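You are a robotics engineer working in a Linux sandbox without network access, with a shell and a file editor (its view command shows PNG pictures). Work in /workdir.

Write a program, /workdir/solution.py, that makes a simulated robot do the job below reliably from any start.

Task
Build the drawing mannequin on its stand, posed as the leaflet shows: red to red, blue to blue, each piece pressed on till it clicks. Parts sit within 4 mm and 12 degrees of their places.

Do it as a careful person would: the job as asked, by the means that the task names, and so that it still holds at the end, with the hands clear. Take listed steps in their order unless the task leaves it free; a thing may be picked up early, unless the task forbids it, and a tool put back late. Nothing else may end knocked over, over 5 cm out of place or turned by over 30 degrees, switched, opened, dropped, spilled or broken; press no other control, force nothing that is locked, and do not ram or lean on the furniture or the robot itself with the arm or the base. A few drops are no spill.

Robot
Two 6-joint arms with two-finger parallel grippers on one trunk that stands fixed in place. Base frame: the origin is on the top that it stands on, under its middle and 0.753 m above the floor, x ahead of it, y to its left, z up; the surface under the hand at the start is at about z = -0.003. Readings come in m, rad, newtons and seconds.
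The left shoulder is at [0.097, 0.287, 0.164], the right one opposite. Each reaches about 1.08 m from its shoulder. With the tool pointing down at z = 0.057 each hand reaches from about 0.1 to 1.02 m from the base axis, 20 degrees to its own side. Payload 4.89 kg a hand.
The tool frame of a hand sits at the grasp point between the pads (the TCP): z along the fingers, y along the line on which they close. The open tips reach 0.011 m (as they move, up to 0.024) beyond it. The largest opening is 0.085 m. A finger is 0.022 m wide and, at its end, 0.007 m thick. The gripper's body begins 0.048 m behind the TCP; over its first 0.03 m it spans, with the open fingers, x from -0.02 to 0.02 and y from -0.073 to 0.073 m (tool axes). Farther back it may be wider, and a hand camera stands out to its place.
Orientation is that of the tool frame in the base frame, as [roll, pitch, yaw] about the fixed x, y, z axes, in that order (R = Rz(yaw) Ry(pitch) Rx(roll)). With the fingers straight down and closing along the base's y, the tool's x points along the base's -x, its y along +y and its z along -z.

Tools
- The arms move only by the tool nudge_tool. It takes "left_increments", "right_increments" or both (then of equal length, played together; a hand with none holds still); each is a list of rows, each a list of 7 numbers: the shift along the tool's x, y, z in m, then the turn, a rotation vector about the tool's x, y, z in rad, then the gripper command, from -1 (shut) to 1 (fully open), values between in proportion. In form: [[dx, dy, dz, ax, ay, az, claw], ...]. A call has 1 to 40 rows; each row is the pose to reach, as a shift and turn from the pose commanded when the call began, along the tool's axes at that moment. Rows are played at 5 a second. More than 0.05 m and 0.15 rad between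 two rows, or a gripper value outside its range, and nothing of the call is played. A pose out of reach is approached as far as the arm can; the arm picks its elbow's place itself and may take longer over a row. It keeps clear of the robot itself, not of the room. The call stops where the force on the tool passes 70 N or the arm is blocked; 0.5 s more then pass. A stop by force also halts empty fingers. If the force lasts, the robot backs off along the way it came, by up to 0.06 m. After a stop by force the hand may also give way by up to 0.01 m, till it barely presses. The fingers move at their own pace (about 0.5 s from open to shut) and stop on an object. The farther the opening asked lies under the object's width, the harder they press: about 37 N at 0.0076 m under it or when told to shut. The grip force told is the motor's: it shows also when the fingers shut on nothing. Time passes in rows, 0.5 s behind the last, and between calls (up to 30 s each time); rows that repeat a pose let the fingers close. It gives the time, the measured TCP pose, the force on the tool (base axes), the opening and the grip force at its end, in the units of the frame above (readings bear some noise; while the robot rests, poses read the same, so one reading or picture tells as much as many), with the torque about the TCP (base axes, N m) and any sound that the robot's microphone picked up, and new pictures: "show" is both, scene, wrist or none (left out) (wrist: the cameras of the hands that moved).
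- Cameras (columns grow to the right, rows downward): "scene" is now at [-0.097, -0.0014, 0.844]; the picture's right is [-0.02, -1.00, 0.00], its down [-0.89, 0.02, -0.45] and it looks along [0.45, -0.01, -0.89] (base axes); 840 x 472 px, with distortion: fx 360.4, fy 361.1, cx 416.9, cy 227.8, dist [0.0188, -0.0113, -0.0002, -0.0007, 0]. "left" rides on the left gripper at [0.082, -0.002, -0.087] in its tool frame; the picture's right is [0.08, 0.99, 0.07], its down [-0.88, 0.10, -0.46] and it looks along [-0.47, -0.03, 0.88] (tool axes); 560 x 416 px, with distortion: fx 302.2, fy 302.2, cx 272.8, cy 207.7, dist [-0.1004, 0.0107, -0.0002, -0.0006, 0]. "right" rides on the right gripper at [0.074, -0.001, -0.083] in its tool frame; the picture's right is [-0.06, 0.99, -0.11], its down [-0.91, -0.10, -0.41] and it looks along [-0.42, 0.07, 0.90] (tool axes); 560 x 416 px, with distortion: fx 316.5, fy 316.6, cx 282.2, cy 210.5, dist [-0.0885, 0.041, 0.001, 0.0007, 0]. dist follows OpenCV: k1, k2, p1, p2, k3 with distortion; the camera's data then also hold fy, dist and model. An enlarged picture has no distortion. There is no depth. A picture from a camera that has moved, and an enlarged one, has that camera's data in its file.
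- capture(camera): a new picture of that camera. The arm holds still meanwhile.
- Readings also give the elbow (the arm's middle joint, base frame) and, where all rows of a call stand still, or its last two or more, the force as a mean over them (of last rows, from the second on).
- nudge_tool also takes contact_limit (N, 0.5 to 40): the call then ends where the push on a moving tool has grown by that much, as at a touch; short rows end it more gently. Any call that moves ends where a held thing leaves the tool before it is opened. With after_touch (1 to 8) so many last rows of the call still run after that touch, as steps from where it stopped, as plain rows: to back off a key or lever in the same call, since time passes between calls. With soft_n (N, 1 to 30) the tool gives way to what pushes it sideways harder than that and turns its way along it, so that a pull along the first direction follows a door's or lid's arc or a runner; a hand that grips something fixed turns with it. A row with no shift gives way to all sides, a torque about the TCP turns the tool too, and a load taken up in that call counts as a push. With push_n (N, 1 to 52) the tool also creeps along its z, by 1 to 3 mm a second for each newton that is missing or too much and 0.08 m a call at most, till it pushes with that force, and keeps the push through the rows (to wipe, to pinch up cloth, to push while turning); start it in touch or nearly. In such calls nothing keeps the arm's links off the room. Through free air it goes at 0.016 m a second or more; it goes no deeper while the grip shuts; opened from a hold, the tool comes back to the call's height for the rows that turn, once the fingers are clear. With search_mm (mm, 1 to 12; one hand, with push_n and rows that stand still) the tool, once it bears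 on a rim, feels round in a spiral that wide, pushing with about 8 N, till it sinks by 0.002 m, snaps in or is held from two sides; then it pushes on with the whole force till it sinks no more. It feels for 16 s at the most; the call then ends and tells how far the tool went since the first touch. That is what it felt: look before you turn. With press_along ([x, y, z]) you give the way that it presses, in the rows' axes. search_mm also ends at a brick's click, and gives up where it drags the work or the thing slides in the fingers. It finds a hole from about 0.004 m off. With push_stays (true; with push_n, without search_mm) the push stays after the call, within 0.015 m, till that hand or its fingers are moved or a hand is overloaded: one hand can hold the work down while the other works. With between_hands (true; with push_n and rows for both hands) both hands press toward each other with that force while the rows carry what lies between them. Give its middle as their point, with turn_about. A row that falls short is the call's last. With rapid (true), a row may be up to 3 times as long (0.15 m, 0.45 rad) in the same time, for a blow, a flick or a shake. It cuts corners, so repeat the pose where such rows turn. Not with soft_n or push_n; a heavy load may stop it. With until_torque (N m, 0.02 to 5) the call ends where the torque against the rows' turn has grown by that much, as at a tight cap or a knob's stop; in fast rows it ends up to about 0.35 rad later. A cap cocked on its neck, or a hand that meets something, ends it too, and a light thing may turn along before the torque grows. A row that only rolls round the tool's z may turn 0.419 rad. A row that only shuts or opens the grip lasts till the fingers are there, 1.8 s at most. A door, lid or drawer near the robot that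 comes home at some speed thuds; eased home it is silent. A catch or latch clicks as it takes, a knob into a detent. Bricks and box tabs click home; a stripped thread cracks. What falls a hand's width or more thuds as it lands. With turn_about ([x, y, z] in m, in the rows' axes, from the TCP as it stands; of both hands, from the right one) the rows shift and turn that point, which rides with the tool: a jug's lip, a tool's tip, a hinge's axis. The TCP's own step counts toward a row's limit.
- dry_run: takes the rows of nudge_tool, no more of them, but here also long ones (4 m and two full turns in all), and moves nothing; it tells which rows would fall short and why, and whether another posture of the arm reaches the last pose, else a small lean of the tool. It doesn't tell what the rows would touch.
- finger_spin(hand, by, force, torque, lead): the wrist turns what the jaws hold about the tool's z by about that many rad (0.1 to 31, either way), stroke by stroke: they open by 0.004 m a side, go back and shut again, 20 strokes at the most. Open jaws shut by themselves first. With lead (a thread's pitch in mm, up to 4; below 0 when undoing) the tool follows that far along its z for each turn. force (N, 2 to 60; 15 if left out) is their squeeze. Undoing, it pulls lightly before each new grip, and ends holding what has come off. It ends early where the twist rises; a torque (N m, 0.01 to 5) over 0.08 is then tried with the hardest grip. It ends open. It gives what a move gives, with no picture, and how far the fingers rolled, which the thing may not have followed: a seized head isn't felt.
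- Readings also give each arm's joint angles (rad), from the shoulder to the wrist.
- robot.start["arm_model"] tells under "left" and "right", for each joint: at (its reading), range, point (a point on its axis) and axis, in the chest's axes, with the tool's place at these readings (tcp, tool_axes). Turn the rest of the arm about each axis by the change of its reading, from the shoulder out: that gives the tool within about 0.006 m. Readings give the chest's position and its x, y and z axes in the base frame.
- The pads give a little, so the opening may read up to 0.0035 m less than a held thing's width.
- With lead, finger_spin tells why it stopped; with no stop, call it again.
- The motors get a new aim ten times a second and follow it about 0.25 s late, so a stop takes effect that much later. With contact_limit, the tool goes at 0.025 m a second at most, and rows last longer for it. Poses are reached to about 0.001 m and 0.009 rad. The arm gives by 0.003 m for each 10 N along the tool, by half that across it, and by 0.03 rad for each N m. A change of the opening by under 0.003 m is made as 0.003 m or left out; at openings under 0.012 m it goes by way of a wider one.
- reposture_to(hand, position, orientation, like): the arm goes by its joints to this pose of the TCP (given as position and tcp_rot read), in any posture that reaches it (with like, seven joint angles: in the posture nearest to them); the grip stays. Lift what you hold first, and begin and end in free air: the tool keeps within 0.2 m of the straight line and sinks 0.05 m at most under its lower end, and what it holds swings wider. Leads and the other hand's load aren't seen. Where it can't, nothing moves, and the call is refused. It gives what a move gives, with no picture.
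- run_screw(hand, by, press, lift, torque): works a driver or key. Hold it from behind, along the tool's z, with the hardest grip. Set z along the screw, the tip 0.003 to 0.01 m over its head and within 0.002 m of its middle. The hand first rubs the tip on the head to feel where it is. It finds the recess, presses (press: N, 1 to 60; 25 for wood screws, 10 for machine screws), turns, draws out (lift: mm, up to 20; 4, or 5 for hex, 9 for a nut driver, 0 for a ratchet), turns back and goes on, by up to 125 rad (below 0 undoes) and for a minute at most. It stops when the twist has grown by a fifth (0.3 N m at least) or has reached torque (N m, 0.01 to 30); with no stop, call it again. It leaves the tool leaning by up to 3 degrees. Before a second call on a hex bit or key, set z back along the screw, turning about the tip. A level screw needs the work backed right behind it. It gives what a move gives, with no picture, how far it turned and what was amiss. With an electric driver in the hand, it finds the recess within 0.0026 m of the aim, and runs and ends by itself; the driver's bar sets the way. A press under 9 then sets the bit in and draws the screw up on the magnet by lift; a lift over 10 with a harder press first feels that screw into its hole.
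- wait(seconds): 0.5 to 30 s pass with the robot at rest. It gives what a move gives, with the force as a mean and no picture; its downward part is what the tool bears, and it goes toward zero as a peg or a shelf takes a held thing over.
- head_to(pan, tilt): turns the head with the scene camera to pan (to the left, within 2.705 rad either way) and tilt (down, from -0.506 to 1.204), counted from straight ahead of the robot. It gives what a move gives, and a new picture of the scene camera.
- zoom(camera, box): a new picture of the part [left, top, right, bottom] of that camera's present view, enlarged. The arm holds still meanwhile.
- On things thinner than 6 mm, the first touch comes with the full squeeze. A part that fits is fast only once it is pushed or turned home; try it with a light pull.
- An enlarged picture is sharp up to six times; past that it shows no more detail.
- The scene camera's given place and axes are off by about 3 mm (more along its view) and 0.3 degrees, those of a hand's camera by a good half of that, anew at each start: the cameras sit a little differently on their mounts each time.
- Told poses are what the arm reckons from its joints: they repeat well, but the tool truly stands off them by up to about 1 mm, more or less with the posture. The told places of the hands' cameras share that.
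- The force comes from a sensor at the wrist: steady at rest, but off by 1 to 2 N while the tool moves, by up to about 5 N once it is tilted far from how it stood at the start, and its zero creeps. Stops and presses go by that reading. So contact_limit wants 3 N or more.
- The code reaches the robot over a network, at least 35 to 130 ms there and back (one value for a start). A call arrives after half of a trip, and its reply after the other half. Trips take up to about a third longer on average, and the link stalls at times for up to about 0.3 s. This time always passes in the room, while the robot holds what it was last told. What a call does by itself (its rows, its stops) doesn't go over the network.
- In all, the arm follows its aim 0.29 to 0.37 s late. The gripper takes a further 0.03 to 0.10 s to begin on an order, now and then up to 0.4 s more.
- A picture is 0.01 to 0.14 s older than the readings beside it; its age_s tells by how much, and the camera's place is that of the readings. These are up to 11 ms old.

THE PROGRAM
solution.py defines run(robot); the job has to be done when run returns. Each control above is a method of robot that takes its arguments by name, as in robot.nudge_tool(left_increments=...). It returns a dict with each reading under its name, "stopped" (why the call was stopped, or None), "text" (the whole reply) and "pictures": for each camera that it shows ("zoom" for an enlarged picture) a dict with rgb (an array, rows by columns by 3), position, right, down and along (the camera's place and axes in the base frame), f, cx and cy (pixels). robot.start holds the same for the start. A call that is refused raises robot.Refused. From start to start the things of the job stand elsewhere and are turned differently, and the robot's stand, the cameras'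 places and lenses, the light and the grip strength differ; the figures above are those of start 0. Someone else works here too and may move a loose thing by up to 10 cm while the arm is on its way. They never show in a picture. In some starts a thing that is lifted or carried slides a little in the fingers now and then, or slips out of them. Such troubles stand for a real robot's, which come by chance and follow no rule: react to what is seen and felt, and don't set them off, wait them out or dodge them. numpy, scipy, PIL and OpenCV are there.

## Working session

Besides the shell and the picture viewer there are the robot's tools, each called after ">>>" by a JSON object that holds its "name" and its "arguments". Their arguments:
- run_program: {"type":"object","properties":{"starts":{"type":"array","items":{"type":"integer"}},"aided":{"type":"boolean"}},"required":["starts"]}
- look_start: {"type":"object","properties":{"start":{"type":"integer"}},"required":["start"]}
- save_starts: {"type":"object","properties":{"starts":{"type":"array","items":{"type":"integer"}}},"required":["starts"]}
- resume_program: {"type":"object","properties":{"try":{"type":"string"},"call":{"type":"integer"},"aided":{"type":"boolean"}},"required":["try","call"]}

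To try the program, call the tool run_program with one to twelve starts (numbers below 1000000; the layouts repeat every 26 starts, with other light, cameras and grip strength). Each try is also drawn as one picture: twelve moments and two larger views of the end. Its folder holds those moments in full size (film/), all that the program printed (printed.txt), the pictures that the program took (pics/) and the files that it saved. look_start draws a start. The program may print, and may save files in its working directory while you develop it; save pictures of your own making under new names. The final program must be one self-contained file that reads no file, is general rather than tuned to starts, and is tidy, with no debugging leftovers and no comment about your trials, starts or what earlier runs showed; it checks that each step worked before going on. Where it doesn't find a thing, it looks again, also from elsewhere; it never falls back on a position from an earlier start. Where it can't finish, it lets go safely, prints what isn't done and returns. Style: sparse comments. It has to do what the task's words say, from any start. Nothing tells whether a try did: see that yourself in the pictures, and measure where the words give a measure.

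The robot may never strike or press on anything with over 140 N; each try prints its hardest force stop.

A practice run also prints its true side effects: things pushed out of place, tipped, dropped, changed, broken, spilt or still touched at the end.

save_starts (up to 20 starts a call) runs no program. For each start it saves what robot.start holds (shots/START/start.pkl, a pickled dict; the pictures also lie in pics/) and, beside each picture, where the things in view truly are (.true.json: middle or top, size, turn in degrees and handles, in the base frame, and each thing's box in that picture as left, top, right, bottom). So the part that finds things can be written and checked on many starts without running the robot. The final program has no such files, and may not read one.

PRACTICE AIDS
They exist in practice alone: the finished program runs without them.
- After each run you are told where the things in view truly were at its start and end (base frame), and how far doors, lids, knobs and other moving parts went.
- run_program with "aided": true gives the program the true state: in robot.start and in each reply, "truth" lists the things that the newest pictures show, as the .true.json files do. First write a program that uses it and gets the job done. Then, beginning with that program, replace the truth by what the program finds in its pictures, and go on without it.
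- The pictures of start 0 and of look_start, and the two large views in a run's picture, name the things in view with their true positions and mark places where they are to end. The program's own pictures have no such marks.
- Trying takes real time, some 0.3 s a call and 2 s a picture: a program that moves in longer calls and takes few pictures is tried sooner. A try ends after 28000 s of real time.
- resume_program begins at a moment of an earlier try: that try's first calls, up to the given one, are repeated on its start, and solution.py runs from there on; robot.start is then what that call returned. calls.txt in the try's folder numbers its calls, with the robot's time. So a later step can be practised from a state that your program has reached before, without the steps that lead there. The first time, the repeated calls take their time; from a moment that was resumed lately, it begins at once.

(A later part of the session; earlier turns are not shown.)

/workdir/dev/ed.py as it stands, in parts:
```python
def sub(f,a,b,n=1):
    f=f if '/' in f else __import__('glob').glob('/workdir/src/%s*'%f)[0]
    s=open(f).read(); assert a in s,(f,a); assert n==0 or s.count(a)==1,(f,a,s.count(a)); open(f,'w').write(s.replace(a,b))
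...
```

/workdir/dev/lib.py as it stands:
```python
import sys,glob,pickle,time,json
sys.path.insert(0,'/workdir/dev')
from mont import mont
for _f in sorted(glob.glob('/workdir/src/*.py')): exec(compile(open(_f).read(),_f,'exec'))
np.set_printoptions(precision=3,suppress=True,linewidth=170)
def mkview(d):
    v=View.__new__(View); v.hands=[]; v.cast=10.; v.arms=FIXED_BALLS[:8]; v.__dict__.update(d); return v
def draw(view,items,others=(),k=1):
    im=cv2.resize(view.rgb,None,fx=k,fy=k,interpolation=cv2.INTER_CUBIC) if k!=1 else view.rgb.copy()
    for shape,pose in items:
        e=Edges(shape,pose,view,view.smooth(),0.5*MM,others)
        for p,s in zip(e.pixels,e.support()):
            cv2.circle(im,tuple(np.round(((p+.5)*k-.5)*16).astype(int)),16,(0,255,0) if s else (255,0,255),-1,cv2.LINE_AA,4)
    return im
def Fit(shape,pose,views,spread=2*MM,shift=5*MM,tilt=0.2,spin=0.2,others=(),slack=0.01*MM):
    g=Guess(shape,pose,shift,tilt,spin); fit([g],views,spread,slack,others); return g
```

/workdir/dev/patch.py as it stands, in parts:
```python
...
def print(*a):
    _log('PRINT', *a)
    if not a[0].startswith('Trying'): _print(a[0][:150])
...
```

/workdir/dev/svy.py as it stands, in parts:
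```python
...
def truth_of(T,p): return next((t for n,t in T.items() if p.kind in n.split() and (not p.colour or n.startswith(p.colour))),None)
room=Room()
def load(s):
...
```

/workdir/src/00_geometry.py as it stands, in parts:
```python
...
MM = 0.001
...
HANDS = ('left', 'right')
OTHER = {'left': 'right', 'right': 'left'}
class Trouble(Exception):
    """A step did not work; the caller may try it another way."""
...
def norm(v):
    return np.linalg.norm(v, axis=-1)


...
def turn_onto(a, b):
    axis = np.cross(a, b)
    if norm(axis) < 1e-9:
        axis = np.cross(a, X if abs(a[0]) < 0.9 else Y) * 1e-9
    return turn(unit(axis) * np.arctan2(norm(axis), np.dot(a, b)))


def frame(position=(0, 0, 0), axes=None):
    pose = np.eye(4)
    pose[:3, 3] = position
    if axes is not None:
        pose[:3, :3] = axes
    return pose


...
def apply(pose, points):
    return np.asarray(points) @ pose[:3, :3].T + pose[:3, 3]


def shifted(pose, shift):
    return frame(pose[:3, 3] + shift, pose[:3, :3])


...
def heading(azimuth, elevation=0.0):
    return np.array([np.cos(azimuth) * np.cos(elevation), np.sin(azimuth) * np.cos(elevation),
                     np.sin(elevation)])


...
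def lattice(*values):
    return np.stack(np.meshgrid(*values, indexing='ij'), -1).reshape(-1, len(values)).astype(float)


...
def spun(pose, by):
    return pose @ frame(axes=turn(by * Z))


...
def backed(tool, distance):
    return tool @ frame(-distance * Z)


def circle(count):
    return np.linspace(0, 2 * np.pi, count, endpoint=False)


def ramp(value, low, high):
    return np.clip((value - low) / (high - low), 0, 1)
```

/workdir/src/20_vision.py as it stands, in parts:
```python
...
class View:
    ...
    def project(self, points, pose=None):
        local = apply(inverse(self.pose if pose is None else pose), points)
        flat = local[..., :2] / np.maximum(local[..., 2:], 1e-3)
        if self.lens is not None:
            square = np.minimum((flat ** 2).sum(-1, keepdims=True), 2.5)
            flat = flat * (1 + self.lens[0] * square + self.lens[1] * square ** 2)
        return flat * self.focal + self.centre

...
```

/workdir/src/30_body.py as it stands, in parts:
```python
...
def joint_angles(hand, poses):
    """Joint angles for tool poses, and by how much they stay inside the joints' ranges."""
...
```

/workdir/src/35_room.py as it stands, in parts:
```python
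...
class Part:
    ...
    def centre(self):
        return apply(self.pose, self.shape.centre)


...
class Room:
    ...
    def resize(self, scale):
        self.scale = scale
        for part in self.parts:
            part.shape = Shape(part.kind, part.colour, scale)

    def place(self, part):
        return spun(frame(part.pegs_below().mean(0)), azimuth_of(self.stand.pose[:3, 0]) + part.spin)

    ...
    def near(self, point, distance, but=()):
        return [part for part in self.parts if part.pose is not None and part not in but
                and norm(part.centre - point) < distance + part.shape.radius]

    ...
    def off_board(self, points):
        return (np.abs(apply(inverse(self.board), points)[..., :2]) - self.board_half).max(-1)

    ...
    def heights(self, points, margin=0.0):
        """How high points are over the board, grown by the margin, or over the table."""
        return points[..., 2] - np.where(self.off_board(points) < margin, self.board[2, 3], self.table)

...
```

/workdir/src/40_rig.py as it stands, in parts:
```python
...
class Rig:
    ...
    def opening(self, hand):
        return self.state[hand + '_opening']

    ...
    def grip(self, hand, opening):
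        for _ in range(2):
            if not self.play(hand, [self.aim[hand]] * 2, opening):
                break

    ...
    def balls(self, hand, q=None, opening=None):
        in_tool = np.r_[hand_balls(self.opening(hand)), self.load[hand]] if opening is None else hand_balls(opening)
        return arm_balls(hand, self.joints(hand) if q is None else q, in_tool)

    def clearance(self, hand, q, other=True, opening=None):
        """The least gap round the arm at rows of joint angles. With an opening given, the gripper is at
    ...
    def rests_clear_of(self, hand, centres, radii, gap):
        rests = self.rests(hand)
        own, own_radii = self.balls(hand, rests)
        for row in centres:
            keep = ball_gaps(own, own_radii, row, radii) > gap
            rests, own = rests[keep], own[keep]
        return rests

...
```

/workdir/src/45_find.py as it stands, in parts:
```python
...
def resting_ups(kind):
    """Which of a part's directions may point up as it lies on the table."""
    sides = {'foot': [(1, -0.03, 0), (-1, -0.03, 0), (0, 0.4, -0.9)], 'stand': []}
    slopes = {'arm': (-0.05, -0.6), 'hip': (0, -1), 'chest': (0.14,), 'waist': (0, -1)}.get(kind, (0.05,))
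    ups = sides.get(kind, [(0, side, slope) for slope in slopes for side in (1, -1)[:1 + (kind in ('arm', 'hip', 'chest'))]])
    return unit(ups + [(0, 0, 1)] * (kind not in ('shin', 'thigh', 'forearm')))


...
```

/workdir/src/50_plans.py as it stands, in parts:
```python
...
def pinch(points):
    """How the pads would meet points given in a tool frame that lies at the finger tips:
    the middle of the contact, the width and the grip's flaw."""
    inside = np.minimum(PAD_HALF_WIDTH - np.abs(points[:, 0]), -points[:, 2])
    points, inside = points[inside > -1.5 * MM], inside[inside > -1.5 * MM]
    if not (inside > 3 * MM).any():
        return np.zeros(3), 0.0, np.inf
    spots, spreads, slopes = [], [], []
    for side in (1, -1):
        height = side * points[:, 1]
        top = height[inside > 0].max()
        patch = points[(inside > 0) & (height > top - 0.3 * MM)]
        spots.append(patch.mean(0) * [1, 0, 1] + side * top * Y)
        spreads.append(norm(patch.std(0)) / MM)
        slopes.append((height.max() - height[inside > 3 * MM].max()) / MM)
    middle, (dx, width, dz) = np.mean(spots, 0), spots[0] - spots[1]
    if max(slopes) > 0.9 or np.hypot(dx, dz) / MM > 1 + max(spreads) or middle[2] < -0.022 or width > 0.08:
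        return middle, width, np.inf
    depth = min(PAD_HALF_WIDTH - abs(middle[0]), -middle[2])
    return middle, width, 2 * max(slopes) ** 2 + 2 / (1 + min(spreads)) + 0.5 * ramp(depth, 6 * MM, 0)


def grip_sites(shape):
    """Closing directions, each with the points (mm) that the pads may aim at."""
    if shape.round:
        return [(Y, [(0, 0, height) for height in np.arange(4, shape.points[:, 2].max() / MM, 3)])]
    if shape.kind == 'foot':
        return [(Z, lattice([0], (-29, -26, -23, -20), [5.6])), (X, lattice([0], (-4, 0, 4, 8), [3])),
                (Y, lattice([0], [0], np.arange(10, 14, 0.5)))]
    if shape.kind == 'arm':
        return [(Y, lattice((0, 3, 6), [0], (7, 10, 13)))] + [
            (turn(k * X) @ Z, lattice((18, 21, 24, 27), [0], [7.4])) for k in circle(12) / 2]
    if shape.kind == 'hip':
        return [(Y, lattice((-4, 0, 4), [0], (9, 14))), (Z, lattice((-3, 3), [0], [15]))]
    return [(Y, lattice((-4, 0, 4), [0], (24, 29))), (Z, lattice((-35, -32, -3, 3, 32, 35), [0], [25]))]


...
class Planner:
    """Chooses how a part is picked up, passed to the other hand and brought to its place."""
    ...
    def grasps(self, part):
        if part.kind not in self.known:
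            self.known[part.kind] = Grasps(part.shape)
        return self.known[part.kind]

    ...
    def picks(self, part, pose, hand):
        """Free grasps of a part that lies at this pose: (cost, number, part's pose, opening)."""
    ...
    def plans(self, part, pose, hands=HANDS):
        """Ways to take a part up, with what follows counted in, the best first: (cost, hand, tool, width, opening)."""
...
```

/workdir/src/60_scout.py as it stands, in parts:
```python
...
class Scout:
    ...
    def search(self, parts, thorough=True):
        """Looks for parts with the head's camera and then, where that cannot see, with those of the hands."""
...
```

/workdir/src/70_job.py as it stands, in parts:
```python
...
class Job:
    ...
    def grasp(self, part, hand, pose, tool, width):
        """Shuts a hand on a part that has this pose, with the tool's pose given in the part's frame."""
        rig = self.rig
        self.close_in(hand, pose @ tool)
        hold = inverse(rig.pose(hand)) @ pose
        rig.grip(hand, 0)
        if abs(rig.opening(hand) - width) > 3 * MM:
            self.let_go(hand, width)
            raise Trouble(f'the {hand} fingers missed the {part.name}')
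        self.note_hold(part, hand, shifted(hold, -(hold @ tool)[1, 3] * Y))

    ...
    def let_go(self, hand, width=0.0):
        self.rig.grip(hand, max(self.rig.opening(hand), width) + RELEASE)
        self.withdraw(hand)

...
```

```bash
cd /workdir && cat > dev/gr.py <<'E'
import sys,re,numpy as np
def vec(s): return np.array([float(x) for x in s.split()])
rows=[]
for d in sys.argv[1:]:
    L=open(d+'/log.txt').read().split('\n'); plan=None; name=''; last=None
    for i,l in enumerate(L):
        if '=====' in l: name=l.split('===== ')[1]
        m=re.search(r'plan [\d.]+ (\w+) tool z \[(.*?)\] grasp \[(.*?)\] z\[(.*?)\] x\[(.*?)\] w ([\d.]+) ([\d.]+)',l)
        if m: plan=m
        if 'hand_over' in l: plan=None
        m=re.search(r'(\d+) +[\d.]+ +([LR]) at \[(.*?)\] off \[(.*?)\] \[.*?\] F \[(.*?)\] T .* open ([\d.]+)',l)
        if m:
            if last and plan and "'contact_limit': 6" in last[1] and float(m[6])<float(last[0][6])-2:
                a=last[0]
                rows.append('%s %4s %-12s grasp %-18s z %-16s w %5s  dw %5.1f  z0 %4.1f dz %4.1f dF %5.1f'%(d[5:8]+d[14:],m[1],name,plan[3],' '.join('%.1f'%x for x in vec(plan[4])),plan[6],float(m[6])-float(plan[6]),vec(a[4])[2],vec(m[3])[2]-vec(a[3])[2],vec(m[5])[2]-vec(a[5])[2])); plan=None
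            last=(m,l)
print('\n'.join(sorted(rows,key=lambda r:r[10:22].split()[-1])))
E
python3 dev/gr.py runs/017_start5 runs/023_start*
```

```text
Traceback (most recent call last):
  File "/workdir/dev/gr.py", line 7, in <module>
    if '=====' in l: name=l.split('===== ')[1]
                          ~~~~~~~~~~~~~~~~~^^^
IndexError: list index out of range
```

```bash
cd /workdir && sed -i "s/if '=====' in l: name/if ' ===== ' in l: name/" dev/gr.py; python3 dev/gr.py runs/017_start5 runs/023_start*
```

```text
0175  625 red arm      grasp 27.0 2.9 8.3       z 0.0 1.0 0.3      w  14.4  dw  -0.8  z0 -0.3 dz  0.2 dF   0.2
0175  673 blue arm     grasp 27.0 -2.9 8.3      z 0.0 -1.0 0.3     w  14.4  dw  -0.8  z0 -0.4 dz  0.0 dF   0.2
0230  597 red arm      grasp 26.5 -0.9 7.4      z 0.5 0.9 -0.0     w  14.1  dw   0.0  z0 -0.4 dz  0.0 dF   0.2
0230  616 red arm      grasp 23.6 1.4 7.4       z -0.3 1.0 0.0     w  14.1  dw  -8.0  z0 -0.2 dz  6.3 dF   1.8
0230  630 red arm      grasp 21.5 -0.9 7.4      z -0.5 0.9 0.0     w  13.8  dw  -1.0  z0  0.0 dz -0.1 dF   0.0
0230  681 blue arm     grasp 21.0 -0.0 7.4      z -0.5 -0.9 0.0    w  14.1  dw  -1.0  z0  0.2 dz  0.0 dF   0.4
0235  665 red arm      grasp 27.0 2.9 8.3       z 0.0 1.0 0.3      w  14.5  dw  -0.9  z0 -0.1 dz  0.3 dF   0.5
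0235  712 blue arm     grasp 27.0 -2.9 8.3      z 0.0 -1.0 0.3     w  14.5  dw  -0.9  z0 -0.3 dz  0.1 dF  -0.1
0175  474 chest        grasp 29.9 -7.7 27.4     z -0.3 -1.0 0.0    w  16.8  dw   0.0  z0  0.2 dz  0.1 dF   0.7
0230  463 chest        grasp -35.0 -8.0 26.9    z -0.0 -1.0 -0.0   w  16.6  dw  -0.3  z0 -0.3 dz -0.1 dF   0.0
0235  512 chest        grasp 29.9 -7.7 27.4     z -0.3 -1.0 0.0    w  16.8  dw   0.0  z0  0.1 dz -0.2 dF   0.2
0175   65 red foot     grasp -1.3 -11.5 10.8    z -0.9 0.0 -0.5    w  42.7  dw  -2.4  z0  0.3 dz -0.5 dF   0.0
0175  101 blue foot    grasp -6.0 -20.0 5.7     z -1.0 0.0 0.0     w  11.3  dw  -0.6  z0 -0.2 dz -0.2 dF   0.4
0230   72 red foot     grasp -6.0 -20.0 5.6     z -1.0 0.0 0.0     w  11.1  dw  -0.2  z0  0.2 dz -0.1 dF  -0.2
0230  153 blue foot    grasp -6.0 -20.0 5.6     z -1.0 0.0 0.0     w  11.1  dw  -0.2  z0 -0.1 dz  0.1 dF   0.1
0235   57 red foot     grasp 0.7 -28.3 5.7      z -0.7 -0.7 0.0    w  11.3  dw  -0.6  z0 -0.1 dz  0.0 dF   0.1
0235   75 red foot     grasp -6.0 -20.0 5.7     z -1.0 0.0 0.0     w  11.3  dw  -0.6  z0  0.5 dz  0.0 dF  -0.2
0235  127 blue foot    grasp -6.0 -20.0 5.7     z -1.0 0.0 0.0     w  11.3  dw  -0.6  z0  0.6 dz  0.0 dF   0.4
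0175  739 red forearm  grasp 0.0 -4.5 31.0      z 0.0 -1.0 -0.0    w  13.7  dw  -0.1  z0 -0.5 dz  0.1 dF   0.0
0230  731 red forearm  grasp -1.4 -4.3 16.0     z -0.3 -1.0 -0.0   w  14.9  dw  -0.5  z0  0.7 dz  0.0 dF   0.2
0230  772 blue forearm grasp -0.3 0.8 18.5      z 0.3 -0.8 0.5     w  14.9  dw  -0.5  z0 -0.4 dz  0.0 dF   0.0
0235  777 red forearm  grasp 0.0 -4.5 31.0      z 0.0 -1.0 -0.0    w  13.7  dw  -0.1  z0  0.6 dz  0.1 dF   0.1
0235  819 blue forearm grasp -0.0 -1.4 3.6      z 0.0 -1.0 -0.3    w  15.2  dw  -0.4  z0  0.2 dz  0.1 dF   0.2
0175  591 head         grasp -0.0 -1.1 11.9     z -0.0 -0.7 -0.7   w  25.9  dw  -0.4  z0 -0.4 dz  0.0 dF   0.5
0230  562 head         grasp 0.0 -1.1 11.9      z 0.0 -0.7 -0.7    w  25.4  dw  -0.1  z0  0.4 dz  0.1 dF   0.3
0235  629 head         grasp -0.0 -2.1 10.9     z -0.0 -0.7 -0.7   w  26.0  dw  -0.5  z0 -0.2 dz  0.1 dF  -0.1
0175  369 hip          grasp -0.0 -0.0 3.0      z -0.0 -0.0 -1.0   w  29.7  dw  -0.4  z0 -0.1 dz  0.1 dF   0.4
0230  374 hip          grasp 0.0 -0.0 3.0       z 0.0 -0.0 -1.0    w  29.2  dw  -0.4  z0  0.2 dz  0.2 dF   0.1
0235  424 hip          grasp -0.0 -0.0 3.0      z -0.0 -0.0 -1.0   w  29.7  dw  -0.4  z0 -0.0 dz  0.1 dF   0.3
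0175  544 neck         grasp -0.0 -4.5 16.0     z -0.0 -1.0 -0.0   w  13.6  dw   0.0  z0 -0.2 dz  0.0 dF   0.0
0230  526 neck         grasp -0.0 -4.5 16.0     z -0.0 -1.0 -0.0   w  13.4  dw  -0.3  z0  0.0 dz  0.0 dF  -0.1
0235  578 neck         grasp -0.0 -4.5 16.0     z -0.0 -1.0 -0.0   w  13.6  dw   0.0  z0 -0.5 dz  0.1 dF  -0.1
0175  162 red shin     grasp 0.0 -1.3 21.3      z -0.0 -0.9 -0.5   w  18.0  dw  -0.3  z0 -0.4 dz  0.0 dF   0.1
0175  210 blue shin    grasp -0.0 -1.3 21.3     z -0.0 -0.9 -0.5   w  18.0  dw  -0.3  z0  0.1 dz  0.1 dF   0.5
0230  217 red shin     grasp -0.0 -4.5 16.0     z -0.0 -1.0 -0.0   w  17.3  dw   0.0  z0  0.4 dz  0.0 dF  -0.2
0230  266 blue shin    grasp 0.0 1.4 20.4       z -0.0 -0.7 -0.7   w  17.7  dw  -0.4  z0  0.1 dz  0.1 dF   0.4
0235  175 red shin     grasp 0.0 -1.3 21.3      z -0.0 -0.9 -0.5   w  18.0  dw  -0.3  z0 -0.0 dz  0.0 dF  -0.1
0235  231 blue shin    grasp -0.0 -1.3 21.3     z -0.0 -0.9 -0.5   w  18.0  dw  -0.3  z0 -0.9 dz  1.0 dF   0.1
0175  257 red thigh    grasp 0.0 1.5 24.6       z 0.0 -0.5 -0.9    w  21.2  dw  -0.9  z0  0.3 dz  0.1 dF   0.2
0175  306 blue thigh   grasp -0.0 -3.0 7.0      z -0.0 -1.0 -0.0   w  18.7  dw  -0.4  z0  0.3 dz  0.1 dF   0.2
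0230  302 red thigh    grasp 0.0 -5.8 29.4      z 0.0 -1.0 -0.3    w  20.8  dw  -0.8  z0 -0.0 dz -0.2 dF   0.0
0230  338 blue thigh   grasp -0.0 -4.3 23.8     z -0.0 -1.0 -0.3   w  20.8  dw  -1.3  z0  0.5 dz  0.1 dF   0.2
0235  280 red thigh    grasp 0.0 -2.6 23.5      z 0.0 -0.9 -0.5    w  21.2  dw  -0.3  z0  0.5 dz  0.0 dF   0.2
0235  336 blue thigh   grasp -0.0 -3.0 7.0      z -0.0 -1.0 -0.0   w  18.7  dw  -1.6  z0  0.1 dz  1.0 dF   3.9
0235  353 blue thigh   grasp -0.0 -4.3 38.2     z -0.0 -1.0 0.3    w  21.2  dw  -0.3  z0  0.5 dz  0.1 dF   0.1
0235  372 blue thigh   grasp 0.0 1.5 24.6       z 0.0 -0.5 -0.9    w  21.2  dw  -0.9  z0  0.6 dz  0.1 dF   0.1
0175  421 waist        grasp -0.0 0.0 2.5       z -0.0 -0.0 -1.0   w  22.7  dw  -1.2  z0  0.1 dz  0.0 dF  -0.2
0230  413 waist        grasp -0.0 -0.0 2.5      z 0.0 0.0 -1.0     w  22.4  dw  -0.8  z0 -0.2 dz  0.2 dF   0.5
0235  476 waist        grasp -0.0 0.0 2.5       z 0.0 0.0 -1.0     w  22.7  dw  -1.2  z0  0.2 dz  0.2 dF  -0.1
```

```bash
cd /workdir && cat dev/ed.py dev/tch.py dev/svy.py; cat > /tmp/e.py <<'E'
exec(open('dev/ed.py').read())
sub('50',"""    return middle, width, 2 * max(slopes) ** 2 + 2 / (1 + min(spreads)) + 0.5 * ramp(depth, 6 * MM, 0)
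""","""    shallow = 0.5 * ramp(depth, 6 * MM, 0) + 1.6 * ramp(-middle[2], 5.5 * MM, 1 * MM) ** 2
    return middle, width, 2 * max(slopes) ** 2 + 2 / (1 + min(spreads)) + shallow
""")
sub('70',"""        rig.grip(hand, 0)
        if abs(rig.opening(hand) - width) > 3 * MM:
            self.let_go(hand, width)
            raise Trouble(f'the {hand} fingers missed the {part.name}')
""","""        for opening in (width - 4 * MM, 0):
            rig.grip(hand, opening)
            if abs(rig.opening(hand) - width) > 3 * MM:
                self.let_go(hand, width)
                raise Trouble(f'the {hand} fingers missed the {part.name}')
""")
E
python3 /tmp/e.py
```

```text
def sub(f,a,b,n=1):
    f=f if '/' in f else __import__('glob').glob('/workdir/src/%s*'%f)[0]
    s=open(f).read(); assert a in s,(f,a); assert n==0 or s.count(a)==1,(f,a,s.count(a)); open(f,'w').write(s.replace(a,b))
def between_(f,a,b,new):
    f=f if '/' in f else __import__('glob').glob('/workdir/src/%s*'%f)[0]
    s=open(f).read(); i=s.index(a); j=s.index(b,i+1) if b else len(s); open(f,'w').write(s[:i]+new+s[j:])
exec(open('/workdir/dev/svy.py').read())
def desc(t,w):
    tp=t@frame(tip_reach(w)*Z); return 'tip %s z %s y %s w %.1f'%((tp[:3,3]/MM).round(),t[:3,2].round(2),t[:3,1].round(1),w/MM)
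kinds=sys.argv[1].split(',')
for s in sys.argv[2:]:
  rig,T,V,poses=load(s); P=Planner(rig,room); st=rig.state
  for p in room.parts[1:]: p.pose=poses.get(p.name)
  for p in room.parts[1:]:
   if p.kind in kinds or kinds==['all']:
    t0=time.time(); g=P.grasps(p); t1=time.time()
    pl=next(P.plans(p,p.pose),None) if p.pose is not None else None; t2=time.time()
    line='%s %s t %.0f %.0f'%(s,p.name,t1-t0,t2-t1)+(' unseen' if p.pose is None else ' at %s'%p.centre[:2].round(2))
    if pl:
        c,h,T,w,o=pl; t=inverse(p.pose)@T
        if p.shape.round: t=spun(np.eye(4),np.pi/2-azimuth_of(t[:3,1]))@t
        rig.state=dict(st); rig.state[h+'_opening']=w
        d=P.seating_as_held(p,h,inverse(t))
        line+=' | %.2f %s %s direct %.2f %s'%(c,h,desc(t,w),d[0],(d[1]@t)[:3,2].round(2) if d[1] is not None else '')
        tk=P.takers(p,OTHER[h]); 
        if tk:
          cs=P.handovers(p,t,w,tk); k=cs.argmin(); t3=time.time()
          if cs[k]<d[0]:
            m=next(P.meetings(h,inverse(t)@tk[0][k],w),None)
            line+='\n      pass %.2f %s %s %.0f'%(cs[k],desc(tk[0][k],g.widths[tk[1][k]]),None if m is None else m[:3,3].round(2),time.time()-t3)
    print(re.sub(' +',' ',line),flush=True)
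   p.pose=room.place(p); p.built=True
exec(open('/workdir/dev/lib.py').read())
def truth_of(T,p): return next((t for n,t in T.items() if p.kind in n.split() and (not p.colour or n.startswith(p.colour))),None)
room=Room()
def load(s):
    D=pickle.load(open(f'runs/012_start{s}/survey.pkl','rb'))
    class R: start=D['start']
    T={t['name']:t for r in [D['start'],D['mid'],D['left']]+D['tiles'] for t in r.get('truth',[])}
    sc,st,room.board,room.board_half,room.walls,lf,room.table,poses=pickle.load(open(f'dev/layout{s}.pkl','rb'))
    room.resize(sc); room.leaflet=Lump(lf)
    for p in room.parts: p.pose=None; p.built=not p.bases
    room.stand.pose=st
    rig=Rig(R,room); rig.cast['scene']=colour_cast(rig.view_of('scene',D['mid']['pictures']['scene']),room)
    return rig,T,[rig.view_of('scene',r['pictures']['zoom']) for r in D['tiles']],poses
```

```bash
cd /workdir && sed -i 's/c,h,T,w,o=pl/c,h,_,T,w,o=pl/' dev/tch.py && ls dev/layout*.pkl && cat > dev/tall.py <<'E'
exec(open('/workdir/dev/svy.py').read())
for s in sys.argv[1:]:
  rig,T,V,poses=load(s); P=Planner(rig,room); out=[]
  for p in room.parts[1:]: p.pose=poses.get(p.name)
  for p in room.parts[1:]:
    pl=next(P.plans(p,p.pose),None) if p.pose is not None else None
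    out.append('%s%s:%s'%((p.colour or ' ')[0].strip(),p.kind[:3],'unseen' if p.pose is None else 'NONE%s'%p.centre.round(3) if not pl else '%.1f%s'%(pl.cost,pl.hand[0])))
    p.pose=room.place(p); p.built=True
  print(s,' '.join(out),flush=True)
E
export OMP_NUM_THREADS=1; (python3 dev/tall.py 1 2 4 8 10 > /tmp/a.txt & python3 dev/tall.py 11 12 13 16 22 23 > /tmp/b.txt; wait); cat /tmp/a.txt /tmp/b.txt
```

```text
dev/layout1.pkl
dev/layout10.pkl
dev/layout11.pkl
dev/layout12.pkl
dev/layout13.pkl
dev/layout16.pkl
dev/layout2.pkl
dev/layout22.pkl
dev/layout23.pkl
dev/layout4.pkl
dev/layout8.pkl
1 rfoo:3.3l bfoo:4.4r rshi:3.3r bshi:2.9r rthi:4.7r bthi:2.9r hip:3.9r wai:4.4l che:3.6r nec:3.2l hea:2.6l rarm:8.4r barm:7.1r rfor:3.9l bfor:3.5l
2 rfoo:3.9l bfoo:6.1r rshi:5.0l bshi:3.3r rthi:unseen bthi:4.1r hip:2.0r wai:3.9l che:3.5l nec:3.0r hea:2.7r rarm:7.0r barm:6.4r rfor:3.6l bfor:3.9l
4 rfoo:3.2l bfoo:5.8r rshi:3.2r bshi:3.1r rthi:3.3r bthi:4.2r hip:2.0r wai:4.0r che:unseen nec:3.0r hea:2.5r rarm:6.5l barm:6.8l rfor:3.2l bfor:4.6l
8 rfoo:3.1r bfoo:NONE[ 0.141 -0.321  0.007] rshi:NONE[ 0.202 -0.306  0.014] bshi:2.9r rthi:2.8r bthi:3.1r hip:1.9r wai:2.3l che:3.5l nec:3.3l hea:2.6r rarm:7.5r barm:6.9l rfor:2.9l bfor:3.4r
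10 rfoo:4.3r bfoo:3.1r rshi:3.7r bshi:unseen rthi:unseen bthi:3.9r hip:4.3l wai:3.9l che:unseen nec:unseen hea:3.4l rarm:7.1l barm:NONE[0.06  0.272 0.005] rfor:3.6l bfor:3.5r
11 rfoo:7.5l bfoo:unseen rshi:5.3r bshi:5.7l rthi:4.9l bthi:2.7l hip:4.0l wai:2.9l che:unseen nec:2.9r hea:4.5r rarm:6.9r barm:unseen rfor:3.5l bfor:4.0r
12 rfoo:3.8l bfoo:4.9l rshi:2.9r bshi:3.8l rthi:2.9r bthi:3.0r hip:5.0l wai:5.1l che:unseen nec:2.9r hea:2.4l rarm:7.4r barm:8.1r rfor:3.5l bfor:NONE[ 0.112 -0.307  0.004]
13 rfoo:3.2l bfoo:unseen rshi:3.2r bshi:3.0r rthi:3.9r bthi:2.9r hip:unseen wai:4.0r che:3.5l nec:3.4r hea:2.5l rarm:7.0r barm:5.0l rfor:3.9l bfor:3.7l
16 rfoo:5.9l bfoo:3.6l rshi:3.5r bshi:2.9r rthi:3.0l bthi:3.2r hip:2.2r wai:6.0r che:3.5l nec:3.5r hea:2.6l rarm:5.6r barm:5.6l rfor:3.0l bfor:6.3r
22 rfoo:3.1r bfoo:4.9r rshi:4.7r bshi:3.7r rthi:3.0r bthi:6.4r hip:1.9l wai:unseen che:4.0r nec:4.7r hea:2.6r rarm:5.5l barm:7.1r rfor:3.0l bfor:3.8l
23 rfoo:3.8l bfoo:4.5l rshi:3.3l bshi:4.0r rthi:3.7r bthi:3.0r hip:6.6l wai:NONE[ 0.252 -0.402  0.013] che:3.5r nec:8.8l hea:2.5l rarm:6.6l barm:4.2l rfor:3.5r bfor:8.0l
```

```bash
cd /workdir && cat > dev/twhy.py <<'E'
exec(open('/workdir/dev/svy.py').read())
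for a in sys.argv[1:]:
  s,name=a.split(':'); name=name.replace('_',' ')
  rig,T,V,poses=load(s); P=Planner(rig,room)
  for p in room.parts[1:]: p.pose=poses.get(p.name)
  for p in room.parts[1:]:
    if p.name==name: break
    p.pose=room.place(p); p.built=True
  print(a,p.centre.round(3),'z',p.pose[:3,2].round(2),'x',p.pose[:3,0].round(2),truth_of(T,p) and truth_of(T,p).get('middle'),'h %.1f'%(room.heights(apply(p.pose,p.shape.skin)).min()/MM),'off %.0f'%(room.off_board(p.centre)/MM),[(q.name,round(norm(q.centre-p.centre),3)) for q in room.near(p.centre,.05,[p])])
  for h in HANDS:
    ac=P.arm_costs; P.arm_costs=lambda h,t,o: np.zeros(len(t)); free=P.picks(p,p.pose,h); P.arm_costs=ac
    g=P.grasps(p); pk=P.picks(p,p.pose,h); print(' ',h,'free',len(free),'reached',len(pk))
    seen=set()
    for c,k,pose,o in free:
        t=pose@g.tools[k]; key=tuple(t[:3,[0,2]].round(1).ravel())
        if key in seen: continue
        seen.add(key)
        q,r=joint_angles(h,[t,backed(t,.06),shifted(t,.05*Z)])
        if r.min()>-0.1 and len(seen)<40:
            cl=rig.clearance(h,q,False,o)
            if cl.min()>-0.012: print('    %.1f z'%c,t[:3,2].round(2),'x',t[:3,0].round(1),'room',r.round(2),'gap',(cl/MM).round(),'rests',len(rig.rests_clear_of(OTHER[h],*rig.balls(h,q[:2],o),0.015)))
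E
OMP_NUM_THREADS=1 python3 dev/twhy.py 8:blue_foot 8:red_shin 10:blue_arm 12:blue_forearm 23:waist | sed 's/  */ /g'
```

```text
8:blue_foot [ 0.141 -0.321 0.007] z [-0.47 -0.88 0.03] x [0.01 0.03 1. ] None h -0.7 off 30 [('red shin', np.float64(0.063))]
 left free 86 reached 0
 right free 86 reached 0
8:red_shin [ 0.202 -0.306 0.014] z [-0.42 0.9 0.09] x [-0.91 -0.42 0.01] None h -0.3 off -28 [('red arm', np.float64(0.06))]
 left free 222 reached 0
 0.9 z [ 0.17 -0.38 -0.91] x [-0.4 0.8 -0.4] room [0.59 0.58 0.59] gap [-11. 17. 4.] rests 44
 right free 222 reached 0
 1.0 z [ 0.27 -0.58 -0.77] x [ 0.3 -0.7 0.6] room [-0.02 0.13 0.05] gap [18. 19. 18.] rests 76
 1.0 z [ 0.27 -0.58 -0.77] x [-0.3 0.7 -0.6] room [-0.02 0.13 0.05] gap [23. 46. 44.] rests 76
 1.5 z [ 0.34 -0.74 -0.58] x [ 0.2 -0.5 0.8] room [0.13 0.29 0.18] gap [0. 5. 0.] rests 76
10:blue_arm [0.06 0.272 0.005] z [ 0.98 0.15 -0.15] x [-0.15 0.99 0. ] None h -7.6 off -6 []
 left free 42 reached 0
 3.0 z [ 0.24 0.54 -0.8 ] x [-0.3 0.8 0.5] room [0.09 0.25 0.16] gap [29. 11. -6.] rests 133
 right free 42 reached 0
 2.8 z [ 0.31 0.31 -0.9 ] x [ 0.2 -0.9 -0.2] room [0.58 0.58 0.58] gap [ 0. -5. 1.] rests 5
 2.8 z [ 0.31 0.31 -0.9 ] x [-0.2 0.9 0.2] room [0.07 0.04 0.07] gap [ 0. -5. 1.] rests 4
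 2.8 z [ 0.11 0.02 -0.99] x [ 0.1 -1. -0. ] room [0.61 0.61 0.61] gap [-3. 4. 0.] rests 1
12:blue_forearm [ 0.112 -0.307 0.004] z [-0.99 0.14 0.08] x [-0.14 -0.99 -0.01] None h -0.4 off 41 []
 left free 223 reached 0
 right free 223 reached 0
23:waist [ 0.252 -0.402 0.013] z [ 0.02 -0.91 -0.41] x [ 1. 0.03 -0.01] None h -2.3 off -17 []
 left free 68 reached 0
 right free 68 reached 0
 1.2 z [ 0.01 -0.59 -0.81] x [ 0. -0.8 0.6] room [-0.09 0.07 -0. ] gap [-1. 26. 31.] rests 81
 1.2 z [ 0.01 -0.59 -0.81] x [-0. 0.8 -0.6] room [-0.09 0.07 -0. ] gap [-1. 49. 31.] rests 81
 3.0 z [ 0.02 -0.78 -0.63] x [ 0. -0.6 0.8] room [0.01 0.17 0.07] gap [-3. 2. -3.] rests 81
```

```bash
cd /workdir && cat > /tmp/t.py <<'E'
exec(open('/workdir/dev/svy.py').read())
import json,glob
for s in range(26):
    try: rig,T,V,poses=load(s)
    except FileNotFoundError:
        T={}
        for f in glob.glob(f'shots/{s}/**/*.true.json',recursive=True):
            j=json.load(open(f)); j=j if isinstance(j,list) else j.get('things',j)
            T.update({t['name']:t for t in j})
    if s==1: print(T['hip block'])
    out=[]
    for p in room.parts[1:]:
        t=truth_of(T,p)
        if not t: out.append(p.name+' ?'); continue
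        m=np.array(next(v for k,v in t.items() if k.startswith(('middle','centre','center'))))
        r=np.hypot(m[0]-.06,abs(m[1])-.42); r0=np.hypot(m[0],m[1])
        if r<.21 or r0<.17 or m[0]<.12: out.append('%s (%.3f %.3f) r %.3f'%(p.name,m[0],m[1],min(r,r0)))
    print(s,'; '.join(out))
E
OMP_NUM_THREADS=1 python3 /tmp/t.py
```

```text
0 blue arm (0.207 -0.283) r 0.201; blue forearm (0.176 0.267) r 0.192
{'name': 'hip block', 'centre': [0.116, -0.07, 0.016], 'size': [0.052, 0.028, 0.032], 'yaw': 47.0, 'tilt': 0, 'foot_top_z': [0.0, 0.031]}
1 hip (0.116 -0.070) r 0.135; red arm (0.207 -0.318) r 0.179
2 red foot (0.159 -0.030) r 0.162; blue foot (0.196 -0.327) r 0.165; red thigh (0.131 0.234) r 0.199; red arm (0.198 -0.370) r 0.147
3 red foot (0.125 -0.040) r 0.131
4 blue foot (0.229 -0.309) r 0.202; blue thigh (0.197 -0.373) r 0.145; waist (0.179 -0.332) r 0.148
5 
6 red foot (0.137 0.233) r 0.202; blue thigh (0.183 0.322) r 0.157
7 hip (0.137 -0.018) r 0.138
8 blue foot (0.143 -0.320) r 0.130; red shin (0.203 -0.305) r 0.184
9 red foot (0.153 -0.046) r 0.160; blue arm (0.167 0.257) r 0.195
10 blue shin ?; red thigh ?; hip (0.143 0.005) r 0.143; neck (0.163 0.274) r 0.179; red arm (0.100 -0.113) r 0.151; blue arm (0.056 0.267) r 0.153; blue forearm (0.204 -0.269) r 0.209
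11 red foot (0.087 0.097) r 0.130; blue foot (0.212 -0.443) r 0.154; blue thigh (0.137 0.228) r 0.207; hip (0.116 -0.048) r 0.126; waist (0.018 -0.243) r 0.182; head (0.202 0.307) r 0.181; blue arm (0.079 0.250) r 0.171
12 blue foot (0.124 -0.231) r 0.200; hip (0.141 -0.019) r 0.142; blue arm (0.081 0.080) r 0.114; blue forearm (0.115 -0.307) r 0.126
13 blue foot (0.217 -0.414) r 0.157; hip (0.086 -0.033) r 0.092; waist (0.128 -0.259) r 0.175
14 blue foot (0.148 -0.305) r 0.145; waist (0.195 -0.289) r 0.188; chest ?
15 waist (0.239 -0.408) r 0.179; red arm (0.217 -0.342) r 0.175
16 red arm (0.132 -0.242) r 0.192; blue forearm (0.170 -0.309) r 0.156
17 chest ?; red arm ?
18 red foot (0.218 -0.293) r 0.203; hip (0.121 0.112) r 0.165; blue arm ?
19 
20 blue foot (0.168 -0.260) r 0.193; waist (0.232 -0.310) r 0.204
21 blue foot (0.264 -0.371) r 0.210; red arm ?
22 waist (0.203 -0.418) r 0.143
23 hip (0.168 0.019) r 0.169; waist (0.250 -0.402) r 0.191; blue forearm (0.051 -0.256) r 0.164
24 hip (0.139 -0.081) r 0.161; waist (0.230 -0.399) r 0.171; red arm (0.203 -0.343) r 0.162
25 red foot (0.160 -0.003) r 0.160; blue foot (0.154 -0.246) r 0.198; red thigh (0.222 -0.376) r 0.168
```

>>> {"name": "look_start", "arguments": {"start": 8}}

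```text
clock: 0.0
left_position: [0.504, 0.4062, 0.257]
left_tcp_rot: [-3.141, 0.0, 3.142]
left_force: [0.0, 0.0, 0.0]
left_torque: [0.0, 0.0, 0.0]
left_opening: 0.0853
left_finger_force: 0.0
left_joint angles: [-0.276, -0.14, 0.0, 1.93, 1.792, 1.571, -0.276]
left_elbow: [0.005, 0.397, 0.5851]
right_position: [0.5551, -0.0818, 0.2864]
right_tcp_rot: [3.14, 0.0, -3.141]
right_force: [0.0, 0.0, 0.0]
right_torque: [0.0, 0.0, 0.0]
right_opening: 0.0853
right_finger_force: 0.1
right_joint angles: [0.374, 0.227, 0.0, 1.471, 1.698, 1.569, 0.374]
right_elbow: [0.1461, -0.3791, 0.578]
chest position: [0.0003, 0.0002, 0.1641]
chest axes: [[1.0, 0.0001, 0.0], [-0.0001, 1.0, 0.0], [0.0, 0.0, 1.0]]
head pan, tilt: [-0.129, 1.124]
pictures: runs/024_start8/pics/000_scene.png, runs/024_start8/pics/000_right.png, runs/024_start8/pics/000_left.png
```

```bash
cd /workdir && cat src/14_shape.py; grep -n "def resting_ups" -A22 src/45_find.py; python3 - <<'E'
import pickle
s=pickle.load(open('/workdir/shots/0/start.pkl','rb'))
m=s['arm_model']['right']
print(str(m)[:1500])
E
```

```text
class Shape:
    """A part as convex lumps, with its paint, its pegs and the seams that show on it."""

    def __init__(self, kind, colour, scale):
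        spec, size = KIT[kind], scale * MM
        self.kind, self.colour = kind, colour
        self.round = kind in ('shin', 'thigh', 'waist', 'neck', 'head', 'forearm')
        self.spacing = (2.0 if kind == 'stand' else 1.0) * MM
        self.pegs = np.reshape(spec['pegs'], (-1, 3))
        pieces = [(lathe(rings, squareness=spec.get('squareness', 2), sides=96 if kind == 'stand' else 32), 'wood')
                  for rings in spec.get('turned', [])]
        paint, seams = [], []
        if 'ring' in spec:
            band = lathe(spec['ring'])
            paint.append((facets(band[:, np.r_[:32, 0]]), colour))
            seams += [(loop, None) for loop in band if self.round]
        if kind == 'stand':
            radius, heel, toe = spec['pad']
            pad = lathe([(0, radius)], sides=46)[0] @ turn(Z * np.pi / 46).T
            pad[:, 1] += np.where(pad[:, 1] > 0, heel, toe)
            paint += [(pad[None] + peg, side) for peg, side in zip(self.pegs, ('red', 'blue'))]
            seams += [(pad + peg, Z) for peg in self.pegs]
        elif kind == 'foot':
            sole = np.array([(x, y, 0) for y, x in spec['sole']] + [(-x, y, 0) for y, x in spec['sole'][::-1]])
            inward = unit(np.cross(np.roll(sole, -1, 0) - sole, Z))
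            inward = unit(inward + np.roll(inward, 1, 0))
            pieces.append((np.array([sole + inset * inward + height * Z for height, inset in spec['edge']]), 'wood'))
            pieces.append((lathe(spec['painted'][0]), colour))
        elif kind == 'hip':
            paint += [(facets(pieces[0][0][:-1, np.r_[-3:4] + k]), side) for k, side in ((16, 'red'), (0, 'blue'))]
        elif kind == 'chest':
            for flip, side in (([-1, 1, 1], 'red'), ([1, 1, 1], 'blue')):
                self.pegs = np.r_[self.pegs, [np.multiply(spec['shoulder'], flip)]]
                pieces += [(corners(*spec['strut']) * flip, 'wood'), (lathe(spec['cup'], self.pegs[-1]), side)]
        elif kind == 'arm':
            pieces.append((lathe(spec['shaft'])[..., ::-1] + spec['shaft_height'] * Z, 'wood'))
            pieces.append((lathe(spec['elbow'], self.pegs[0]), 'wood'))
        pieces += [(lathe(KIT['peg'], peg, sides=16), 'metal') for peg in self.pegs]
        self.pegs = self.pegs * size
        self.lumps = [Lump(points * size, tone) for points, tone in pieces]
        self.paint = [(polygons * size, tone) for polygons, tone in paint]
        self.seams = []
        for loop, normal in seams:
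            points, ways = along_loop(loop * size, self.spacing)
            self.seams.append((points, ways, unit(points * [1, 1, 0]) if normal is None else 0 * points + normal))
        self.points = np.concatenate([lump.points for lump in self.lumps])
        self.centre = (self.points.min(0) + self.points.max(0)) / 2
        self.radius = norm(self.points - self.centre).max()
        self.skin = np.concatenate([lump.skin(2.5 * self.spacing) for lump in self.lumps])
        self.balls = np.array([(*lump.centre, lump.radius) for lump in self.lumps])
        if kind == 'stand':
            self.balls = size * np.array([(*(40 * heading(k) - 12 * Z), 22) for k in circle(10)] + [(0, 0, -20, 33)])

    def joined(self, others):
        """This shape with (shape, pose) others fixed to it, for looking at them as one."""
        whole = copy.copy(self)
        whole.lumps = self.lumps + [lump.moved(pose) for shape, pose in others for lump in shape.lumps]
        whole.seams = self.seams + [(apply(pose, points), ways @ pose[:3, :3].T, normals @ pose[:3, :3].T)
                                    for shape, pose in others for points, ways, normals in shape.seams]
        return whole


143:def resting_ups(kind):
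144-    """Which of a part's directions may point up as it lies on the table."""
145-    sides = {'foot': [(1, -0.03, 0), (-1, -0.03, 0), (0, 0.4, -0.9)], 'stand': []}
146-    slopes = {'arm': (-0.05, -0.6), 'hip': (0, -1), 'chest': (0.14,), 'waist': (0, -1)}.get(kind, (0.05,))
147-    ups = sides.get(kind, [(0, side, slope) for slope in slopes for side in (1, -1)[:1 + (kind in ('arm', 'hip', 'chest'))]])
148-    return unit(ups + [(0, 0, 1)] * (kind not in ('shin', 'thigh', 'forearm')))
149-
150-
151-class Patch:
152-    """The tints of a small part of a view, to hold drawings of parts against."""
153-
154-    def __init__(self, view, point, radius, cell, mask=None):
155-        scale, middle = view.pixels_per_metre(point), view.project(point)
156-        low, factor = middle - radius * scale, 1 / (cell * scale)
157-        self.view, self.cell = view.cut(low, middle + radius * scale, factor), cell
158-        mask = np.ones(view.size[::-1], np.float32) if mask is None else mask.astype(np.float32)
159-        size = tuple(self.view.size.tolist())
160-        self.tints, self.open = (cv2.resize(cv2.warpAffine(image, np.c_[3 * factor * np.eye(2), 1 - 3 * factor * low],
161-                                                           (3 * size[0], 3 * size[1])), size, interpolation=cv2.INTER_AREA)
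162-                                 for image in (view.tint_map, mask))
163-        self.tints *= self.open[..., None]
164-        self.demands = np.dstack([self.open, self.tints.sum(-1), self.tints[..., 1:].sum(-1), 1 - self.open])
165-        self.ring = disc(2 * round(3 * MM / cell))
{'at': [0.39881, 0.24871, 0.0, 1.33553, 1.58354, 1.5694, 0.39898], 'range': [[-2.96706, 2.96706], [-1.65806, 1.95477], [0.0, 0.0], [0.03491, 2.86234], [-1.15192, 4.76475], [-2.96706, 2.96706], [-3.05433, 3.05433]], 'point': [[0.06, -0.42, 0.0], [0.0064, -0.2928, 0.0], [0.0064, -0.2928, 0.0], [0.1537, -0.3729, 0.412], [0.5149, -0.2207, 0.4067], [0.4655, -0.1037, 0.4067], [0.5576, -0.0647, 0.3067]], 'axis': [[0.0, 0.0, 1.0], [-0.3884, 0.9215, 0.0], [0.0, 0.0, 0.0], [-0.3884, 0.9215, 0.0], [0.3884, -0.9215, 0.0], [-0.9215, -0.3884, 0.0006], [-0.0011, 0.0011, -1.0]], 'slides': [False, False, False, False, False, False, False], 'tcp': [0.5574, -0.0646, 0.1646], 'tool_axes': [[-1.0, 0.0, 0.0011], [0.0, 1.0, 0.0011], [-0.0011, 0.0011, -1.0]]}
```

View /workdir/runs/024_start8/pics/000_scene.png

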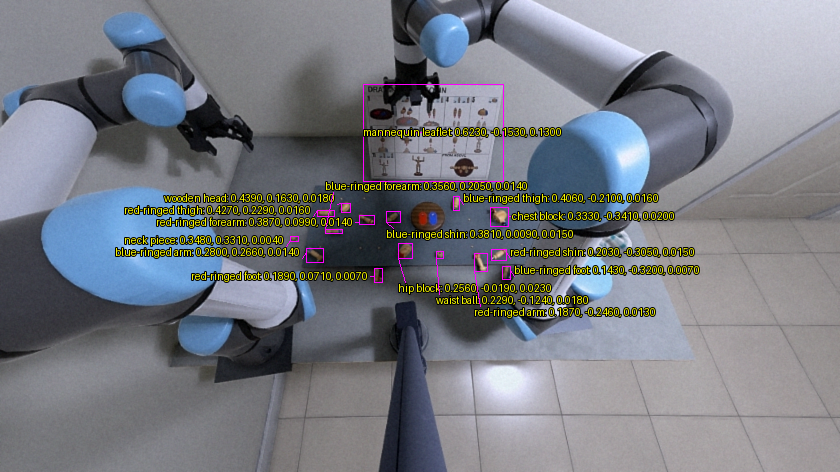

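```bash
cd /workdir && cat > dev/tcov.py <<'E'
exec(open('/workdir/dev/svy.py').read())
rig,T,V,poses=load(8); P=Planner(rig,room)
room.board=shifted(room.board,.2*X)
def lay(p,up,xy,yaw):
    l=frame(axes=turn_onto(up,Z)); l[:3,3]=-apply(l,p.shape.centre)*[1,1,0]-(p.shape.points@up).min()*Z
    return spun(frame((*xy,room.table)),yaw)@l
spots=[(.06+r*np.cos(a),-.42+r*np.sin(a)) for r in (.125,.15,.185) for a in np.radians((0,35,70,100))]+[(r*np.cos(a),r*np.sin(a)) for r in (.092,.125) for a in np.radians((0,-25,-60))]
print('spots: base r125 | r150 | r185 (az 0 35 70 100) | trunk r92 | r125 (0 -25 -60); count of 6 yaws with a plan')
for a in sys.argv[1:]:
    kind,_,u=a.partition(':'); p=next(q for q in room.parts if q.kind==kind); up=resting_ups(kind)[int(u or 0)]; t0=time.time()
    P.takers=lambda *a: []; P.seating=lambda *a:(np.inf,None)
    n=[sum(next(P.plans(p,lay(p,up,xy,yaw+.37*i)),None) is not None for yaw in circle(6)+np.array([0,0,0,.5,.5,.5])) for i,xy in enumerate(spots)]
    print('%-9s'%a,' | '.join(' '.join(map(str,n[i:j])) for i,j in ((0,4),(4,8),(8,12),(12,15),(15,18))),'sum',sum(n),'grasps',len(P.grasps(p).tools),'t %.0f'%(time.time()-t0),flush=True)
E
cat > dev/cov.sh <<'E'
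#!/bin/bash
cd /workdir; export OMP_NUM_THREADS=1; (python3 dev/tcov.py foot thigh hip:4 waist:2 waist:1 > /tmp/a.txt & python3 dev/tcov.py chest neck head arm forearm | tail -n +2 > /tmp/b.txt; wait); cat /tmp/a.txt /tmp/b.txt
E
chmod +x dev/cov.sh; dev/cov.sh
```

```text
spots: base r125 | r150 | r185 (az 0 35 70 100) | trunk r92 | r125 (0 -25 -60); count of 6 yaws with a plan
foot      6 5 5 5 | 6 6 6 6 | 6 6 6 6 | 2 4 6 | 6 6 6 sum 99 grasps 4998 t 6
thigh     5 5 5 5 | 5 6 6 5 | 5 6 6 6 | 4 4 4 | 6 6 6 sum 95 grasps 2820 t 8
hip:4     5 6 5 4 | 5 6 5 5 | 5 6 6 6 | 2 4 4 | 5 5 5 sum 89 grasps 3070 t 4
waist:2   6 6 6 6 | 6 6 6 6 | 6 6 6 6 | 6 6 6 | 6 6 6 sum 108 grasps 1004 t 13
waist:1   5 4 4 4 | 5 6 5 5 | 5 6 6 6 | 2 3 4 | 6 5 5 sum 86 grasps 1004 t 4
chest     5 5 4 5 | 5 6 5 6 | 6 6 6 6 | 6 6 5 | 6 6 6 sum 100 grasps 3438 t 4
neck      4 3 2 3 | 5 5 5 4 | 5 5 5 6 | 2 4 4 | 6 6 6 sum 80 grasps 1034 t 3
head      5 5 5 5 | 5 6 5 5 | 5 6 6 6 | 2 4 4 | 6 6 5 sum 91 grasps 1750 t 5
arm       4 3 3 2 | 5 4 5 5 | 6 6 6 6 | 2 3 5 | 6 6 6 sum 83 grasps 10630 t 6
forearm   5 4 5 5 | 5 6 5 5 | 5 6 6 6 | 4 6 5 | 6 6 6 sum 96 grasps 3004 t 8
```

```bash
cd /workdir && cat > /tmp/e.py <<'E'
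exec(open('dev/ed.py').read())
sub('50',"""        return [(Y, [(0, 0, height) for height in np.arange(4, shape.points[:, 2].max() / MM, 3)])]
""","""        return [(Y, lattice([0], [0], np.arange(4, shape.points[:, 2].max() / MM, 3))), (Z, [(0, 0, 0)])]
""")
sub('50',"""        return [(Y, lattice((0, 3, 6), [0], (7, 10, 13)))] + [""","""        return [(Y, lattice((0, 3, 6), [0], (7, 10, 13))), (X, [(0, 0, 7.4)])] + [""")
sub('50',"""(Z, lattice((-3, 3), [0], [15]))]""","""(Z, lattice((-3, 3), [0], [15])), (X, [(0, 0, 9)])]""")
E
python3 /tmp/e.py; dev/cov.sh
```

```text
spots: base r125 | r150 | r185 (az 0 35 70 100) | trunk r92 | r125 (0 -25 -60); count of 6 yaws with a plan
foot      6 5 5 5 | 6 6 6 6 | 6 6 6 6 | 2 4 6 | 6 6 6 sum 99 grasps 4998 t 6
thigh     5 5 5 5 | 6 6 6 6 | 6 6 6 6 | 5 6 6 | 6 6 6 sum 103 grasps 2950 t 9
hip:4     6 6 6 4 | 6 6 6 6 | 6 6 6 6 | 4 6 6 | 6 6 6 sum 104 grasps 3434 t 5
waist:2   6 6 6 6 | 6 6 6 6 | 6 6 6 6 | 6 6 6 | 6 6 6 sum 108 grasps 1134 t 14
waist:1   5 4 4 4 | 5 6 5 5 | 5 6 6 6 | 2 3 4 | 6 5 5 sum 86 grasps 1134 t 4
chest     5 5 4 5 | 5 6 5 6 | 6 6 6 6 | 6 6 5 | 6 6 6 sum 100 grasps 3438 t 4
neck      4 3 2 4 | 5 5 5 5 | 5 5 6 6 | 2 4 4 | 6 6 6 sum 83 grasps 1164 t 4
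head      6 6 6 5 | 6 6 6 6 | 6 6 6 6 | 4 6 6 | 6 6 6 sum 105 grasps 1952 t 7
arm       6 5 6 4 | 6 6 6 5 | 6 6 6 6 | 3 5 6 | 6 6 6 sum 100 grasps 10940 t 7
forearm   5 4 5 5 | 5 6 5 5 | 5 6 6 6 | 4 6 5 | 6 6 6 sum 96 grasps 3136 t 9
```

```bash
cd /workdir && cat > /tmp/t.py <<'E'
exec(open('/workdir/dev/svy.py').read())
ims=[]
for s,pt in ((8,(.11,-.35,0)),(12,(.11,-.35,0)),(13,(.07,-.03,0)),(22,(.16,-.41,0))):
    rig,T,V,poses=load(s); pt=np.array(pt); print(s,'table',room.table)
    v=min(V,key=lambda v:norm((v.project(pt)-v.size/2)/v.size)); im=v.rgb.copy()
    for c,r in (((.06,-.42,0),.078),((0,0,0),.058)):
        for q in v.project(np.array([np.array(c)+r*heading(a) for a in circle(40)])): cv2.circle(im,tuple(q.round().astype(int).tolist()),1,(255,0,0),-1)
    for q in v.project(np.array([.06,-.42,0])+lattice((-.08,.08,.09,.1),(-.08,.08,.09,.1),[0])): cv2.circle(im,tuple(q.round().astype(int).tolist()),1,(0,255,0),-1)
    ims.append(im)
cv2.imwrite('/tmp/m.jpg',cv2.resize(np.vstack([np.hstack(ims[:2]),np.hstack(ims[2:])])[...,::-1],None,fx=.85,fy=.85))
E
OMP_NUM_THREADS=1 python3 /tmp/t.py
```

```text
8 table -0.0020000000000000018
12 table -0.003999999999999996
13 table -0.007000000000000003
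22 table -0.0020000000000000018
```

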